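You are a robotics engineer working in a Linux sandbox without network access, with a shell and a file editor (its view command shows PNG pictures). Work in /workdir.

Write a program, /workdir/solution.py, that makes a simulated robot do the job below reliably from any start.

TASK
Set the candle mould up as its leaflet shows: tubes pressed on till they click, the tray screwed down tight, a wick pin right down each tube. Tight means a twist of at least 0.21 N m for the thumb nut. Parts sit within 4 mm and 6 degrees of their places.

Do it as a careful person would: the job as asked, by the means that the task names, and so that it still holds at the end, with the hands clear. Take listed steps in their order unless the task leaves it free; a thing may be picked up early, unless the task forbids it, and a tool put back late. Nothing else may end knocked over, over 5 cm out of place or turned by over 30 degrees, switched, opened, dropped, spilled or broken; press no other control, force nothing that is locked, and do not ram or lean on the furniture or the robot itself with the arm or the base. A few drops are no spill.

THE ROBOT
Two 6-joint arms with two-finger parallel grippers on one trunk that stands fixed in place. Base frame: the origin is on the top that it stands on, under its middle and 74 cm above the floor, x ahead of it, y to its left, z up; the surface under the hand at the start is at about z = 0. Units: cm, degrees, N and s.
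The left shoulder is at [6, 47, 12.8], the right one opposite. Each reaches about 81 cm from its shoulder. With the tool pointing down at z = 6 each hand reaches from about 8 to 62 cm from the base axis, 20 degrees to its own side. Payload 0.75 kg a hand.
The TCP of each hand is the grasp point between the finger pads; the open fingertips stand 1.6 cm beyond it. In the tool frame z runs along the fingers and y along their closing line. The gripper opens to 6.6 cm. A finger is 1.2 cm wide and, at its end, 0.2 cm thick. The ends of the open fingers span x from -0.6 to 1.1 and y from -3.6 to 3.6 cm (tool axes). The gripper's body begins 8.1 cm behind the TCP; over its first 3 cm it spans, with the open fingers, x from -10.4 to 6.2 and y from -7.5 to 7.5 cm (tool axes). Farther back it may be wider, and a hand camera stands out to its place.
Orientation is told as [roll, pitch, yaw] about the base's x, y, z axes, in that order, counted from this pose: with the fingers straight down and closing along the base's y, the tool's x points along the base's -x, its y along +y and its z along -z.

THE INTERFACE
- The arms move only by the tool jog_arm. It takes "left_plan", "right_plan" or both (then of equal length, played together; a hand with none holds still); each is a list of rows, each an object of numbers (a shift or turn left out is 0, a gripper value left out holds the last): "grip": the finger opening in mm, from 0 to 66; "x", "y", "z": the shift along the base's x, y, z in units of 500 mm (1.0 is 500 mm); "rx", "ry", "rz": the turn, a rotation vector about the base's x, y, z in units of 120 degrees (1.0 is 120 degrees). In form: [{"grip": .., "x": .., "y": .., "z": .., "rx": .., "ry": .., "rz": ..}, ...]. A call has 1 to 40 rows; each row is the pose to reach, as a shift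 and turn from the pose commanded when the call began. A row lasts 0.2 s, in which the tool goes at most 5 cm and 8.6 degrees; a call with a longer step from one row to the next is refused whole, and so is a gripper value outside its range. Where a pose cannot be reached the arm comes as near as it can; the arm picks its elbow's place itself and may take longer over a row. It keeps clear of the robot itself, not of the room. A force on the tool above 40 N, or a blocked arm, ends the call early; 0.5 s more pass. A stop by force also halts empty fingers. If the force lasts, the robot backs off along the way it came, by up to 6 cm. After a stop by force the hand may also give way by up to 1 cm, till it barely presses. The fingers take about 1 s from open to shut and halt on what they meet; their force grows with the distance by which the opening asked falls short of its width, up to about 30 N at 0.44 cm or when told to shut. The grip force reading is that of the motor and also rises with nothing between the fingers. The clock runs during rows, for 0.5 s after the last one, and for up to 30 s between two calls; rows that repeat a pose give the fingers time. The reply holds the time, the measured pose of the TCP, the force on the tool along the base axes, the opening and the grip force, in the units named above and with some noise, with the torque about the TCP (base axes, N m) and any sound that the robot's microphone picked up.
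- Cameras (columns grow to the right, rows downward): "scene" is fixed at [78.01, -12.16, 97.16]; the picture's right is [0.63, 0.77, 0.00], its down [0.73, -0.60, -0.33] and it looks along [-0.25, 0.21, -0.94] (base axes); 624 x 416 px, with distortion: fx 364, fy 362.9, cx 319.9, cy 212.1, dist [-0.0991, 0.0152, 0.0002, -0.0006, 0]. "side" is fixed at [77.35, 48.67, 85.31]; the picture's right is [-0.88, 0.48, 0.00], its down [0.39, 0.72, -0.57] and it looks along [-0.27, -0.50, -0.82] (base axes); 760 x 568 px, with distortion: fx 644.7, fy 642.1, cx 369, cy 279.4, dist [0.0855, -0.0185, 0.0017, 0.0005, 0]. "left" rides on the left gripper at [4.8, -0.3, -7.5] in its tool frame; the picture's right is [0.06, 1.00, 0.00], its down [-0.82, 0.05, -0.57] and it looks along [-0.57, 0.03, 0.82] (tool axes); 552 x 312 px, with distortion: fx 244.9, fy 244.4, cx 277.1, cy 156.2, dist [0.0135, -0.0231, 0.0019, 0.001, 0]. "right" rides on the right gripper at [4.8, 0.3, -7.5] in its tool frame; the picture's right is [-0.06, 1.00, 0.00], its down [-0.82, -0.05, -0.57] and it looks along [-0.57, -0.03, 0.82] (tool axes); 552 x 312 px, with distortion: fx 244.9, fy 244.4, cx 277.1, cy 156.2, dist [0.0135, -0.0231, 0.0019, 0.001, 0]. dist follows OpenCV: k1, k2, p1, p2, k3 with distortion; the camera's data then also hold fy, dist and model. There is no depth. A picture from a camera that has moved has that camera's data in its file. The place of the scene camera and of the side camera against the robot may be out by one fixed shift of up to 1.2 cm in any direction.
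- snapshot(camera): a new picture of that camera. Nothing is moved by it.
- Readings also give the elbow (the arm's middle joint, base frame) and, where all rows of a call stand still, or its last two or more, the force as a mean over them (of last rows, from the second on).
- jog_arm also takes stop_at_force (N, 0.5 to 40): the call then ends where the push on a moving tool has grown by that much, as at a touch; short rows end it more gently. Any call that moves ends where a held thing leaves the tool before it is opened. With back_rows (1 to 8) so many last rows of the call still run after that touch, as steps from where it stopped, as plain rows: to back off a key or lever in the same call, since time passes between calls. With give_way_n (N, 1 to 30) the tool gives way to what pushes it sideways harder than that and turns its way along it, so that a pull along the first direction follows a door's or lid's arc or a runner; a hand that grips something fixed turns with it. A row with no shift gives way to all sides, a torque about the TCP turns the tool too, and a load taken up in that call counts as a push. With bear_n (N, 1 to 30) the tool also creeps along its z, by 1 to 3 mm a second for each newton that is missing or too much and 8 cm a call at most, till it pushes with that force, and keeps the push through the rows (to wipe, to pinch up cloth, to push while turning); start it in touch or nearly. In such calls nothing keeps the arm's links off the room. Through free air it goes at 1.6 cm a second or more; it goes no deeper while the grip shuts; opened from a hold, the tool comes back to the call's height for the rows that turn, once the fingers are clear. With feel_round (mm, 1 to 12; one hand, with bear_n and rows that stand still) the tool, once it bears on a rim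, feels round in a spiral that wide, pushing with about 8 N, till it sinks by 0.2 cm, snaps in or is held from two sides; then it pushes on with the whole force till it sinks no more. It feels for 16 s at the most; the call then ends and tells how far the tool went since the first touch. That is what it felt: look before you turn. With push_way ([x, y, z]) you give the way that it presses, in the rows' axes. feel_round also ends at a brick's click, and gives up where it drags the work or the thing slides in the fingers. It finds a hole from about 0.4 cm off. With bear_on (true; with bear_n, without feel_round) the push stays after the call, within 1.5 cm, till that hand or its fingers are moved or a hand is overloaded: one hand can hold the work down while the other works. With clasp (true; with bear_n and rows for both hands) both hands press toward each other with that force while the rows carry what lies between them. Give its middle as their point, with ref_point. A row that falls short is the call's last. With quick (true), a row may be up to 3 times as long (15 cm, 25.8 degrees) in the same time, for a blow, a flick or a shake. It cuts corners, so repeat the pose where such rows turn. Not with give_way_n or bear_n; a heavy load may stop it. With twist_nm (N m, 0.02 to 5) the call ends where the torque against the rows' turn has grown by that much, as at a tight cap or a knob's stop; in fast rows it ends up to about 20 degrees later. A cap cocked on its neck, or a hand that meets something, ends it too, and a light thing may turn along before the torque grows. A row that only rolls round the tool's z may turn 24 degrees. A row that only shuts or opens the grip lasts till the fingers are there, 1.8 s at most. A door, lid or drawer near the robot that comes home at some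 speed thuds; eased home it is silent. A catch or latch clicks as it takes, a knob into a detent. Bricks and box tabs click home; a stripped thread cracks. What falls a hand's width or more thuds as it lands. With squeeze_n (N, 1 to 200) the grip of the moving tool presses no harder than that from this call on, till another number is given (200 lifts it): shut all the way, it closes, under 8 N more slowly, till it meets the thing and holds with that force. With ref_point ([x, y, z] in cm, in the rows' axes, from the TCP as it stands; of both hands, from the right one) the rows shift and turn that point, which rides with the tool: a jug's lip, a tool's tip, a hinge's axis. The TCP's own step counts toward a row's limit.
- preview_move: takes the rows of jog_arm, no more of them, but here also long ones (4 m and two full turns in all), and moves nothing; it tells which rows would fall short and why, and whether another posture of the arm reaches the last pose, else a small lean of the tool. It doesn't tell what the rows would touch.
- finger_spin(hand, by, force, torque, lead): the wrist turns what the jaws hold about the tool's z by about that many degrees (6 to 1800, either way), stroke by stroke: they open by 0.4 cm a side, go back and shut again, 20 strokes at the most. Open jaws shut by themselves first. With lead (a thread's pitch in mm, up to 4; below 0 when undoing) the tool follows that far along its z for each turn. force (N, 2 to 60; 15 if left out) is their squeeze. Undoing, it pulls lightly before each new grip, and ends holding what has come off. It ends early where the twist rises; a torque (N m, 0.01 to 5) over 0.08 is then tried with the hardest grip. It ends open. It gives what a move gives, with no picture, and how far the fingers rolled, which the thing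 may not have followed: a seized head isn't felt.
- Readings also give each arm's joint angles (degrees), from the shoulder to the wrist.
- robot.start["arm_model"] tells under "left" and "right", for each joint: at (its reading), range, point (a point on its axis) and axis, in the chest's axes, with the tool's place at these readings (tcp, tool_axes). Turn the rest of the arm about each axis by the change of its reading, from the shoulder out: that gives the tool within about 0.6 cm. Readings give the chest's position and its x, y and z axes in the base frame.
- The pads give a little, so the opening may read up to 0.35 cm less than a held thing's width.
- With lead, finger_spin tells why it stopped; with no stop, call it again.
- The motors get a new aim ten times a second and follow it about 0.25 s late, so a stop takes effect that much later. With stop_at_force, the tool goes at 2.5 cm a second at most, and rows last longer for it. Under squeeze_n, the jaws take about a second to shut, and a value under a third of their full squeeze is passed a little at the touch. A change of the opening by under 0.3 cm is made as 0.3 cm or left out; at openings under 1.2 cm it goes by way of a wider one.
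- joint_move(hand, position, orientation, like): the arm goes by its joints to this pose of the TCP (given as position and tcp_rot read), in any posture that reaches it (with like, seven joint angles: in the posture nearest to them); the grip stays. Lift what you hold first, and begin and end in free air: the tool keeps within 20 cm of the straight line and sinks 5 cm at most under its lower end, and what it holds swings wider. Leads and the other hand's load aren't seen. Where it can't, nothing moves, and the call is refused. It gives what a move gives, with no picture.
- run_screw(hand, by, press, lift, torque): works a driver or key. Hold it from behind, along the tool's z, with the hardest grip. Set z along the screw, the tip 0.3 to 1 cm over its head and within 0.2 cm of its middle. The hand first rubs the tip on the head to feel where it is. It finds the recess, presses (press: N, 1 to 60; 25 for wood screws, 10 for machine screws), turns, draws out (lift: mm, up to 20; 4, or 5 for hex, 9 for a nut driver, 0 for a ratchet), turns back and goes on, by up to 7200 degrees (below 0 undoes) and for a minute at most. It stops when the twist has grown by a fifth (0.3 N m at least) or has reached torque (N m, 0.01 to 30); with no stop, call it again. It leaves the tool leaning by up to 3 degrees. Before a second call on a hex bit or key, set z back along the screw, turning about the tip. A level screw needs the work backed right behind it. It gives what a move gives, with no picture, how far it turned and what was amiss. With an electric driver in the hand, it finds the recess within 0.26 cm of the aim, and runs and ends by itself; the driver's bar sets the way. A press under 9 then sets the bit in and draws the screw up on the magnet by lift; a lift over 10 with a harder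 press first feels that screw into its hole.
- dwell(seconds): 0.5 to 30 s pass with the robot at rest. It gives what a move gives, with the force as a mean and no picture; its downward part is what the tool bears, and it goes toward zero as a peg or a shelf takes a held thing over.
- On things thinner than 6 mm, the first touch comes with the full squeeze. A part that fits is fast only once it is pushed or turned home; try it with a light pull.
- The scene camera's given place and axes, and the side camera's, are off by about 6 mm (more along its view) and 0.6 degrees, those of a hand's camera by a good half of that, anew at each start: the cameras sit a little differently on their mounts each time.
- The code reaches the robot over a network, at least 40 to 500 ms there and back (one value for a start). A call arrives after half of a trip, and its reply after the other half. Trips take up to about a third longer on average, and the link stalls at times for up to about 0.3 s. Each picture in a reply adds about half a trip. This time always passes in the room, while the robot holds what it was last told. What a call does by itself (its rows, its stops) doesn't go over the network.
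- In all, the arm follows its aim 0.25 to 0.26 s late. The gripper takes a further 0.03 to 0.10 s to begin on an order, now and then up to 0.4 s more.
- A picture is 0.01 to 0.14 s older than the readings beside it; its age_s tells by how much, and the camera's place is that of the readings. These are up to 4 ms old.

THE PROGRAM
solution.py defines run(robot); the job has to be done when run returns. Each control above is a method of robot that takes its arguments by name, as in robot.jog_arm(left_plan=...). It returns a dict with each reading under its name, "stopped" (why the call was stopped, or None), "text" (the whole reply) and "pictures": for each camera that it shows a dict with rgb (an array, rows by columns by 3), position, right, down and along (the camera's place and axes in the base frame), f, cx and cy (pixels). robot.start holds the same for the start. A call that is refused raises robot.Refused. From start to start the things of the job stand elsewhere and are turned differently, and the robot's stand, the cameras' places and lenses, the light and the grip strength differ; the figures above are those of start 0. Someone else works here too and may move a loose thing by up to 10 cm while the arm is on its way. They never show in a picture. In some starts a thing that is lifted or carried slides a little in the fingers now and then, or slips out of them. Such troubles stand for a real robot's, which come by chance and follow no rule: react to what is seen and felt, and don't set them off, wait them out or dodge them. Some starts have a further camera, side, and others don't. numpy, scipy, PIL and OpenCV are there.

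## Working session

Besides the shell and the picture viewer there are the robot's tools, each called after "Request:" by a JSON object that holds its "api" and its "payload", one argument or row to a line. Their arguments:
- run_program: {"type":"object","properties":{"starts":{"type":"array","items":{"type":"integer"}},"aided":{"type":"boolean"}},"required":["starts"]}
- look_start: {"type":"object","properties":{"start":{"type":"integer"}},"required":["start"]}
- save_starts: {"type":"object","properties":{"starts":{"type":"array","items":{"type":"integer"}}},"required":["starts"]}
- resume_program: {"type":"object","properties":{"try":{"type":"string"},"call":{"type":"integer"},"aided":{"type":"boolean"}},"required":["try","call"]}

Start 0 reads:
time: 0.0
left_position: [31.93, 15.4, 26.16]
left_tcp_rot: [0.6, 0.3, 0.0]
left_contact_force: [0.1, 1.0, 0.9]
left_ft_torque: [-0.03, -0.05, 0.0]
left_opening: 6.61
left_gripper_force: 0.1
left_joint angles: [50.7, 10.9, 0.0, 69.5, -0.1, 100.3, 50.6]
left_elbow: [13.31, 38.09, 41.11]
right_position: [31.48, -16.22, 24.03]
right_tcp_rot: [-0.6, 0.4, 0.1]
right_contact_force: [-0.5, -0.1, 0.0]
right_ft_torque: [-0.03, 0.04, 0.03]
right_opening: 6.61
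right_gripper_force: 0.1
right_joint angles: [50.4, 8.4, 0.0, 77.0, 0.0, 95.3, 50.3]
right_elbow: [12.6, -39.12, 41.61]
chest position: [-0.0, -0.0, 12.79]
chest axes: [[1.0, 0.0, 0.0], [0.0, 1.0, 0.0], [0.0, 0.0, 1.0]]
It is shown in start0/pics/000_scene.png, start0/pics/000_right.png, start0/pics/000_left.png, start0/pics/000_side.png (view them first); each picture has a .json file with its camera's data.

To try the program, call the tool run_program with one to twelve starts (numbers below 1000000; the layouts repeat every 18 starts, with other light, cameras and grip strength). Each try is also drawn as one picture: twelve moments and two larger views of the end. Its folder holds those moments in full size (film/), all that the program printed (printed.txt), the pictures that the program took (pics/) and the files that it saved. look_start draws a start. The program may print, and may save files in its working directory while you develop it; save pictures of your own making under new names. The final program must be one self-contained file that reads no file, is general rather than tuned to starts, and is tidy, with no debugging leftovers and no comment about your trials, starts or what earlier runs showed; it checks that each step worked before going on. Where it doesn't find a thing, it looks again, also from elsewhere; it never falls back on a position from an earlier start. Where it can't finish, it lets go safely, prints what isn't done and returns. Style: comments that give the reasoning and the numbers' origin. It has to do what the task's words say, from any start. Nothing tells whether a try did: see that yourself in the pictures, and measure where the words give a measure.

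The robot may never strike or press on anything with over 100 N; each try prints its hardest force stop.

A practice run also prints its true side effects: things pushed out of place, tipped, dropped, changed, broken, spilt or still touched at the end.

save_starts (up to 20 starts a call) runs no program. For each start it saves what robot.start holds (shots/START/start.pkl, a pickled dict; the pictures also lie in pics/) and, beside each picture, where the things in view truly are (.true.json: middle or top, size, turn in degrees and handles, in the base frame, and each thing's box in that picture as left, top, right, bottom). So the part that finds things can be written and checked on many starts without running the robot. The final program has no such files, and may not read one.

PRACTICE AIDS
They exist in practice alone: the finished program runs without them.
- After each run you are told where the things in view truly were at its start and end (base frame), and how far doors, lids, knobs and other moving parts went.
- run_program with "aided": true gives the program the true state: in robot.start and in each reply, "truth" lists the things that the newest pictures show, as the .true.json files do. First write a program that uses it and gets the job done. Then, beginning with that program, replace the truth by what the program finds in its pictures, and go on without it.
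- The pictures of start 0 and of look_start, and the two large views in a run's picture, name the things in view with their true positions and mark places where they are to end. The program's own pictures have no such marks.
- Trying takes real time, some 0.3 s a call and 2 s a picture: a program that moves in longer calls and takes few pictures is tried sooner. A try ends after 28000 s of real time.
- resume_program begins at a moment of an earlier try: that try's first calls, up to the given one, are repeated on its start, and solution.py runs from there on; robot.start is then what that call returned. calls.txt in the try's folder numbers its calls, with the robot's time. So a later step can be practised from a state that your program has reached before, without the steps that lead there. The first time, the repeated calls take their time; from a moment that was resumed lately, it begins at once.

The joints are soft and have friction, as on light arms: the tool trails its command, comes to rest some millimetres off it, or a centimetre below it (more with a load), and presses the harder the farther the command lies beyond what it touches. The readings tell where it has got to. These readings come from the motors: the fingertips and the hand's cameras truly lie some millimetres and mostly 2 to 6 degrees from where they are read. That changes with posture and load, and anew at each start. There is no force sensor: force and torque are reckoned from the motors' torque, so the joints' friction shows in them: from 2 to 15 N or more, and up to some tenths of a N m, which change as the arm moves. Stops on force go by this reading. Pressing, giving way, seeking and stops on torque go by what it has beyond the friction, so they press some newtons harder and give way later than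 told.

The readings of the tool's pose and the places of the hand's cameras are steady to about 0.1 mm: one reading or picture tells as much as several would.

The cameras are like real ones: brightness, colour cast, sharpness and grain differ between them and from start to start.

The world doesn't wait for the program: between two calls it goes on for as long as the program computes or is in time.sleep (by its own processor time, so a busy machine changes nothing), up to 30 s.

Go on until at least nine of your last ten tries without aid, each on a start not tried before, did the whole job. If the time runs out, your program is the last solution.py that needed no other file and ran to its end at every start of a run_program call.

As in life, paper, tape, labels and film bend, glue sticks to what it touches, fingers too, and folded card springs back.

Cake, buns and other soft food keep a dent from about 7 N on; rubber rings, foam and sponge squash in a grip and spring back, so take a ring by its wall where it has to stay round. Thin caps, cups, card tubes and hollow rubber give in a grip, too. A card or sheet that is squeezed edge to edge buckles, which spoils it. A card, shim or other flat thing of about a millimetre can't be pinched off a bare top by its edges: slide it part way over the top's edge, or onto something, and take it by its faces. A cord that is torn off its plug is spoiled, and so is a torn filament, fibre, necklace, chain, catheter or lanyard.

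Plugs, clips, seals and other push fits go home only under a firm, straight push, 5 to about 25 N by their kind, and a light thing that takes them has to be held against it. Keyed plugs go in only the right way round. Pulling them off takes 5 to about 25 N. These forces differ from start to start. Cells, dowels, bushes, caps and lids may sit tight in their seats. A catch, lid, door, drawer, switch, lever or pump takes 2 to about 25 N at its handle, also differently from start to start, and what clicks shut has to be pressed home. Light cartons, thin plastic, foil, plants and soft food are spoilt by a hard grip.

```bash
cd /workdir; ls -laR . | head -50; cat start0/pics/*.json; nproc; python3 -c "import cv2, scipy, numpy; print(cv2.__version__, scipy.__version__, numpy.__version__)"
```

```text
.:
total 16
drwxr-xr-x  4 agent agent 4096 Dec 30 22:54 .
drwxr-xr-x 22 root  root  4096 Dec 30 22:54 ..
drwxr-xr-x  2 agent agent 4096 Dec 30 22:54 pics
drwxr-xr-x  3 agent agent 4096 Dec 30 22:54 start0

./pics:
total 8
drwxr-xr-x 2 agent agent 4096 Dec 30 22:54 .
drwxr-xr-x 4 agent agent 4096 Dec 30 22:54 ..

./start0:
total 12
drwxr-xr-x 3 agent agent 4096 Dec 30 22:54 .
drwxr-xr-x 4 agent agent 4096 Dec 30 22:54 ..
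drwxr-xr-x 2 agent agent 4096 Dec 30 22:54 pics

./start0/pics:
total 1576
drwxr-xr-x 2 agent agent   4096 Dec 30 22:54 .
drwxr-xr-x 3 agent agent   4096 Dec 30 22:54 ..
-rw-r--r-- 1 agent agent    269 Jan  1  1970 000_left.json
-rw-r--r-- 1 agent agent 227127 Jan  1  1970 000_left.png
-rw-r--r-- 1 agent agent    273 Jan  1  1970 000_right.json
-rw-r--r-- 1 agent agent 262557 Jan  1  1970 000_right.png
-rw-r--r-- 1 agent agent    271 Jan  1  1970 000_scene.json
-rw-r--r-- 1 agent agent 413980 Jan  1  1970 000_scene.png
-rw-r--r-- 1 agent agent    272 Jan  1  1970 000_side.json
-rw-r--r-- 1 agent agent 671957 Jan  1  1970 000_side.png
{"position": [27.02, 15.15, 33.64], "right": [-0.0575, 0.9983, 0.0086], "down": [0.82, 0.0424, 0.5708], "along": [0.5695, 0.0399, -0.821], "f": 244.9, "cx": 277.1, "cy": 156.2, "fy": 244.4, "dist": [0.0135, -0.0231, 0.0019, 0.001, 0], "model": "radial", "age_s": 0.016}{"position": [26.8, -15.94, 31.63], "right": [0.0592, 0.9982, -0.0125], "down": [0.8208, -0.0415, 0.5696], "along": [0.568, -0.0439, -0.8218], "f": 244.9, "cx": 277.1, "cy": 156.2, "fy": 244.4, "dist": [0.0135, -0.0231, 0.0019, 0.001, 0], "model": "radial", "age_s": 0.043}{"position": [78.01, -12.16, 97.16], "right": [0.6332, 0.774, 0.0], "down": [0.731, -0.5981, -0.3284], "along": [-0.2542, 0.208, -0.9445], "f": 364.0, "cx": 319.9, "cy": 212.1, "fy": 362.9, "dist": [-0.0991, 0.0152, 0.0002, -0.0006, 0], "model": "radial", "age_s": 0.034}{"position": [77.35, 48.67, 85.31], "right": [-0.8782, 0.4783, 0.0], "down": [0.3934, 0.7224, -0.5687], "along": [-0.272, -0.4994, -0.8226], "f": 644.7, "cx": 369.0, "cy": 279.4, "fy": 642.1, "dist": [0.0855, -0.0185, 0.0017, 0.0005, 0], "model": "radial", "age_s": 0.044}2
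4.12.0 1.16.1 2.3.5
```

View /workdir/start0/pics/000_scene.png

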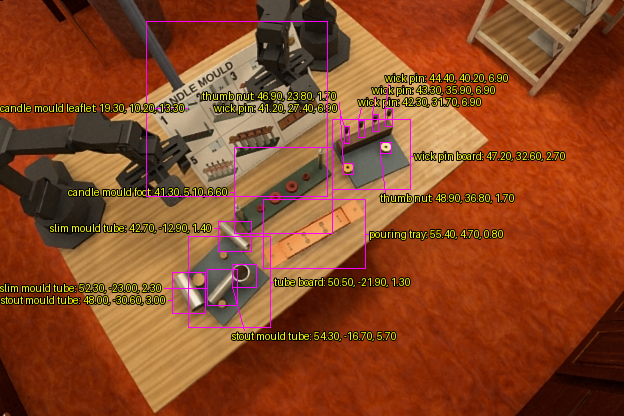

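View /workdir/start0/pics/000_side.png

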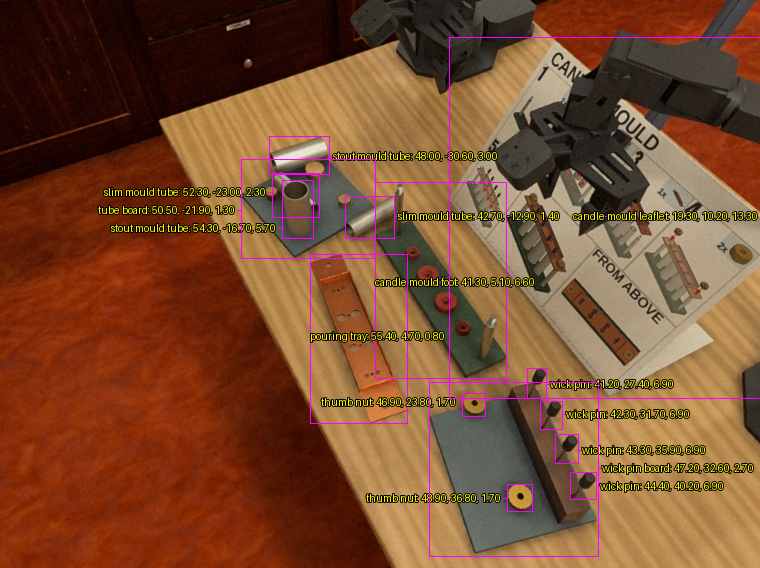

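View /workdir/start0/pics/000_left.png

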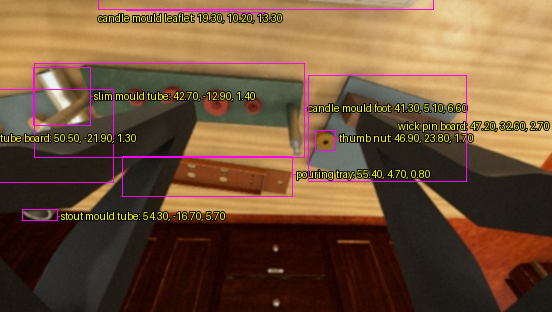

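View /workdir/start0/pics/000_right.png

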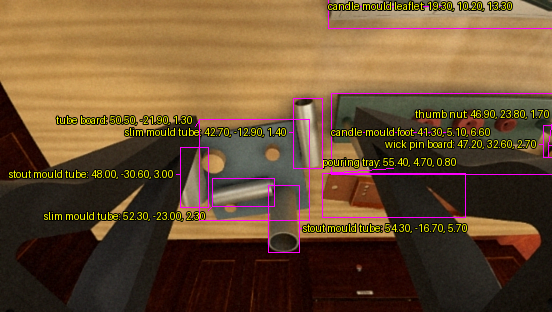

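Request:
{"api": "save_starts", "payload": {
  "starts": [0,1,2,3,4,5,6,7,8,9,10,11,12,13,14,15,16,17]
}}

```text
shots/0: start.pkl, pics/000_scene.true.json, pics/000_right.true.json, pics/000_left.true.json, pics/000_side.true.json
shots/1: start.pkl, pics/000_scene.true.json, pics/000_right.true.json, pics/000_left.true.json, pics/000_side.true.json
shots/2: start.pkl, pics/000_scene.true.json, pics/000_right.true.json, pics/000_left.true.json, pics/000_side.true.json
shots/3: start.pkl, pics/000_scene.true.json, pics/000_right.true.json, pics/000_left.true.json, pics/000_side.true.json
shots/4: start.pkl, pics/000_scene.true.json, pics/000_right.true.json, pics/000_left.true.json, pics/000_side.true.json
shots/5: start.pkl, pics/000_scene.true.json, pics/000_right.true.json, pics/000_left.true.json, pics/000_side.true.json
shots/6: start.pkl, pics/000_scene.true.json, pics/000_right.true.json, pics/000_left.true.json, pics/000_side.true.json
shots/7: start.pkl, pics/000_scene.true.json, pics/000_right.true.json, pics/000_left.true.json, pics/000_side.true.json
shots/8: start.pkl, pics/000_scene.true.json, pics/000_right.true.json, pics/000_left.true.json, pics/000_side.true.json
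shots/9: start.pkl, pics/000_scene.true.json, pics/000_right.true.json, pics/000_left.true.json, pics/000_side.true.json
shots/10: start.pkl, pics/000_scene.true.json, pics/000_right.true.json, pics/000_left.true.json, pics/000_side.true.json
shots/11: start.pkl, pics/000_scene.true.json, pics/000_right.true.json, pics/000_left.true.json, pics/000_side.true.json
shots/12: start.pkl, pics/000_scene.true.json, pics/000_right.true.json, pics/000_left.true.json, pics/000_side.true.json
shots/13: start.pkl, pics/000_scene.true.json, pics/000_right.true.json, pics/000_left.true.json, pics/000_side.true.json
shots/14: start.pkl, pics/000_scene.true.json, pics/000_right.true.json, pics/000_left.true.json, pics/000_side.true.json
shots/15: start.pkl, pics/000_scene.true.json, pics/000_right.true.json, pics/000_left.true.json, pics/000_side.true.json
shots/16: start.pkl, pics/000_scene.true.json, pics/000_right.true.json, pics/000_left.true.json, pics/000_side.true.json
shots/17: start.pkl, pics/000_scene.true.json, pics/000_right.true.json, pics/000_left.true.json, pics/000_side.true.json
```

```bash
cd /workdir; ls shots/0 shots/0/pics; cat shots/0/pics/000_scene.true.json; echo; python3 -c "
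import pickle
d=pickle.load(open('shots/0/start.pkl','rb'))
for k,v in d.items():
    if k=='pictures':
        for c,p in v.items(): print(c,{a:(b if a!='rgb' else b.shape) for a,b in p.items()})
    else: print(k,repr(v))
"
```

```text
shots/0:
pics
start.pkl

shots/0/pics:
000_left.json
000_left.png
000_left.true.json
000_right.json
000_right.png
000_right.true.json
000_scene.json
000_scene.png
000_scene.true.json
000_side.json
000_side.png
000_side.true.json
{"time_s": 0.0, "things": [{"name": "candle mould foot", "centre": [41.3, 5.1, 6.6], "size": [29.0, 7.0, 13.1], "yaw": 88.0, "tilt": 0, "foot_top_z": [0.0, 13.1], "box": [234, 147, 332, 233]}, {"name": "pouring tray", "centre": [55.4, 4.7, 0.8], "size": [29.2, 5.4, 1.6], "yaw": 81.0, "tilt": 0, "foot_top_z": [0.0, 1.6], "box": [263, 199, 365, 268]}, {"name": "wick pin", "centre": [41.2, 27.4, 6.9], "size": [1.3, 1.3, 11.9], "yaw": 76.0, "tilt": 1, "foot_top_z": [0.9, 12.8], "box": [344, 126, 349, 143]}, {"name": "wick pin", "centre": [42.3, 31.7, 6.9], "size": [1.3, 1.3, 11.9], "yaw": 76.0, "tilt": 1, "foot_top_z": [0.9, 12.8], "box": [358, 120, 364, 137]}, {"name": "wick pin", "centre": [43.3, 35.9, 6.9], "size": [1.3, 1.3, 11.9], "yaw": 76.0, "tilt": 1, "foot_top_z": [0.9, 12.8], "box": [372, 114, 378, 131]}, {"name": "wick pin", "centre": [44.4, 40.2, 6.9], "size": [1.3, 1.3, 11.9], "yaw": 76.0, "tilt": 1, "foot_top_z": [0.9, 12.8], "box": [385, 108, 392, 126]}, {"name": "slim mould tube", "centre": [52.3, -23.0, 2.3], "size": [2.8, 2.8, 9.5], "yaw": 12.0, "tilt": 90, "foot_top_z": [0.5, 4.0], "box": [207, 269, 237, 305]}, {"name": "stout mould tube", "centre": [54.3, -16.7, 5.7], "size": [4.1, 4.1, 9.5], "yaw": 99.0, "tilt": 0, "foot_top_z": [0.9, 10.4], "box": [232, 264, 256, 287]}, {"name": "stout mould tube",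 "centre": [48.0, -30.6, 3.0], "size": [4.1, 4.1, 9.5], "yaw": 87.0, "tilt": 90, "foot_top_z": [0.8, 5.1], "box": [172, 272, 205, 313]}, {"name": "slim mould tube", "centre": [42.7, -12.9, 1.4], "size": [2.8, 2.8, 9.5], "yaw": 99.0, "tilt": 90, "foot_top_z": [-0.4, 3.2], "box": [218, 221, 251, 251]}, {"name": "thumb nut", "centre": [46.9, 23.8, 1.7], "size": [3.0, 3.0, 1.6], "yaw": -101.0, "tilt": 0, "foot_top_z": [0.9, 2.5], "box": [343, 163, 353, 174]}, {"name": "thumb nut", "centre": [48.9, 36.8, 1.7], "size": [3.0, 3.0, 1.6], "yaw": -84.0, "tilt": 0, "foot_top_z": [0.9, 2.5], "box": [380, 142, 391, 153]}, {"name": "candle mould leaflet", "centre": [19.3, 10.2, 13.3], "size": [42.0, 19.3, 26.5], "yaw": 90.0, "tilt": 0, "foot_top_z": [0.0, 26.5], "box": [146, 21, 327, 196]}, {"name": "tube board", "centre": [50.5, -21.9, 1.3], "size": [17.0, 17.0, 2.5], "yaw": 99.0, "tilt": 0, "foot_top_z": [0.0, 2.5], "box": [188, 236, 270, 327]}, {"name": "wick pin board", "centre": [47.2, 32.6, 2.7], "size": [18.0, 16.0, 5.4], "yaw": 76.0, "tilt": 0, "foot_top_z": [0.0, 5.4], "box": [332, 119, 410, 189]}]}
stopped None
text 'time: 0.0\nleft_position: [31.93, 15.4, 26.16]\nleft_tcp_rot: [0.6, 0.3, 0.0]\nleft_contact_force: [0.1, 1.0, 0.9]\nleft_ft_torque: [-0.03, -0.05, 0.0]\nleft_opening: 6.61\nleft_gripper_force: 0.1\nleft_joint angles: [50.7, 10.9, 0.0, 69.5, -0.1, 100.3, 50.6]\nleft_elbow: [13.31, 38.09, 41.11]\nright_position: [31.48, -16.22, 24.03]\nright_tcp_rot: [-0.6, 0.4, 0.1]\nright_contact_force: [-0.5, -0.1, 0.0]\nright_ft_torque: [-0.03, 0.04, 0.03]\nright_opening: 6.61\nright_gripper_force: 0.1\nright_joint angles: [50.4, 8.4, 0.0, 77.0, 0.0, 95.3, 50.3]\nright_elbow: [12.6, -39.12, 41.61]\nchest position: [-0.0, -0.0, 12.79]\nchest axes: [[1.0, 0.0, 0.0], [0.0, 1.0, 0.0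], [0.0, 0.0, 1.0]]'
time 0.0
left_position [31.93, 15.4, 26.16]
left_tcp_rot [0.6, 0.3, 0.0]
left_contact_force [0.1, 1.0, 0.9]
left_ft_torque [-0.03, -0.05, 0.0]
left_opening 6.61
left_gripper_force 0.1
left_joint angles [50.7, 10.9, 0.0, 69.5, -0.1, 100.3, 50.6]
left_elbow [13.31, 38.09, 41.11]
right_position [31.48, -16.22, 24.03]
right_tcp_rot [-0.6, 0.4, 0.1]
right_contact_force [-0.5, -0.1, 0.0]
right_ft_torque [-0.03, 0.04, 0.03]
right_opening 6.61
right_gripper_force 0.1
right_joint angles [50.4, 8.4, 0.0, 77.0, 0.0, 95.3, 50.3]
right_elbow [12.6, -39.12, 41.61]
chest position [-0.0, -0.0, 12.79]
chest axes [[1.0, 0.0, 0.0], [0.0, 1.0, 0.0], [0.0, 0.0, 1.0]]
scene {'position': array([ 78.01, -12.16,  97.16]), 'right': array([0.6332, 0.774 , 0.    ]), 'down': array([ 0.731 , -0.5981, -0.3284]), 'along': array([-0.2542,  0.208 , -0.9445]), 'f': 364.0, 'cx': 319.9, 'cy': 212.1, 'fy': 362.9, 'dist': array([-0.0991,  0.0152,  0.0002, -0.0006,  0.    ]), 'model': 'radial', 'age_s': 0.034, 'rgb': (416, 624, 3)}
right {'position': array([ 26.8 , -15.94,  31.63]), 'right': array([ 0.0592,  0.9982, -0.0125]), 'down': array([ 0.8208, -0.0415,  0.5696]), 'along': array([ 0.568 , -0.0439, -0.8218]), 'f': 244.9, 'cx': 277.1, 'cy': 156.2, 'fy': 244.4, 'dist': array([ 0.0135, -0.0231,  0.0019,  0.001 ,  0.    ]), 'model': 'radial', 'age_s': 0.043, 'rgb': (312, 552, 3)}
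left {'position': array([27.02, 15.15, 33.64]), 'right': array([-0.0575,  0.9983,  0.0086]), 'down': array([0.82  , 0.0424, 0.5708]), 'along': array([ 0.5695,  0.0399, -0.821 ]), 'f': 244.9, 'cx': 277.1, 'cy': 156.2, 'fy': 244.4, 'dist': array([ 0.0135, -0.0231,  0.0019,  0.001 ,  0.    ]), 'model': 'radial', 'age_s': 0.016, 'rgb': (312, 552, 3)}
side {'position': array([77.35, 48.67, 85.31]), 'right': array([-0.8782,  0.4783,  0.    ]), 'down': array([ 0.3934,  0.7224, -0.5687]), 'along': array([-0.272 , -0.4994, -0.8226]), 'f': 644.7, 'cx': 369.0, 'cy': 279.4, 'fy': 642.1, 'dist': array([ 0.0855, -0.0185,  0.0017,  0.0005,  0.    ]), 'model': 'radial', 'age_s': 0.044, 'rgb': (568, 760, 3)}
arm_model {'left': {'at': [50.68, 10.91, 0.0, 69.46, -0.1, 100.31, 50.58], 'range': [[-175.0, 175.0], [-104.0, 70.0], [0.0, 0.0], [2.0, 178.0], [-175.0, 175.0], [-105.0, 126.0], [-175.0, 175.0]], 'point': [[6.0, 47.0, -4.8], [6.0, 47.0, 0.0], [6.0, 47.0, 0.0], [13.3, 38.08, 28.33], [25.8, 22.83, 31.68], [32.05, 15.2, 33.35], [31.98, 15.31, 22.88]], 'axis': [[0.0, 0.0, -1.0], [0.7736, 0.6337, 0.0], [0.0, 0.0, 0.0], [0.7736, 0.6337, 0.0], [-0.6248, 0.7627, -0.1672], [0.7734, 0.6339, 0.0018], [0.0062, -0.0103, 0.9999]], 'slides': [False, False, False, False, False, False, False], 'tcp': [31.93, 15.41, 13.38], 'tool_axes': [[-1.0, 0.0006, 0.0054], [0.0007, 0.9999, 0.0103], [-0.0054, 0.0103, -0.9999]]}, 'right': {'at': [50.4, 8.42, 0.0, 76.99, -0.02, 95.33, 50.25], 'range': [[-175.0, 175.0], [-104.0, 70.0], [0.0, 0.0], [2.0, 178.0], [-175.0, 175.0], [-105.0, 126.0], [-175.0, 175.0]], 'point': [[6.0, -47.0, -4.8], [6.0, -47.0, 0.0], [6.0, -47.0, 0.0], [12.55, -39.08, 28.81], [25.26, -23.72, 30.41], [31.62, -16.04, 31.21], [31.53, -16.14, 20.74]], 'axis': [[0.0, 0.0, 1.0], [-0.7705, 0.6375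, 0.0], [0.0, 0.0, 0.0], [-0.7705, 0.6375, 0.0], [0.6354, 0.768, 0.0802], [-0.7704, 0.6375, -0.0004], [-0.0079, -0.0101, -0.9999]], 'slides': [False, False, False, False, False, False, False], 'tcp': [31.47, -16.24, 11.24], 'tool_axes': [[-1.0, -0.0016, 0.0071], [-0.0017, 0.9999, -0.0101], [-0.0071, -0.0101, -0.9999]]}}
```

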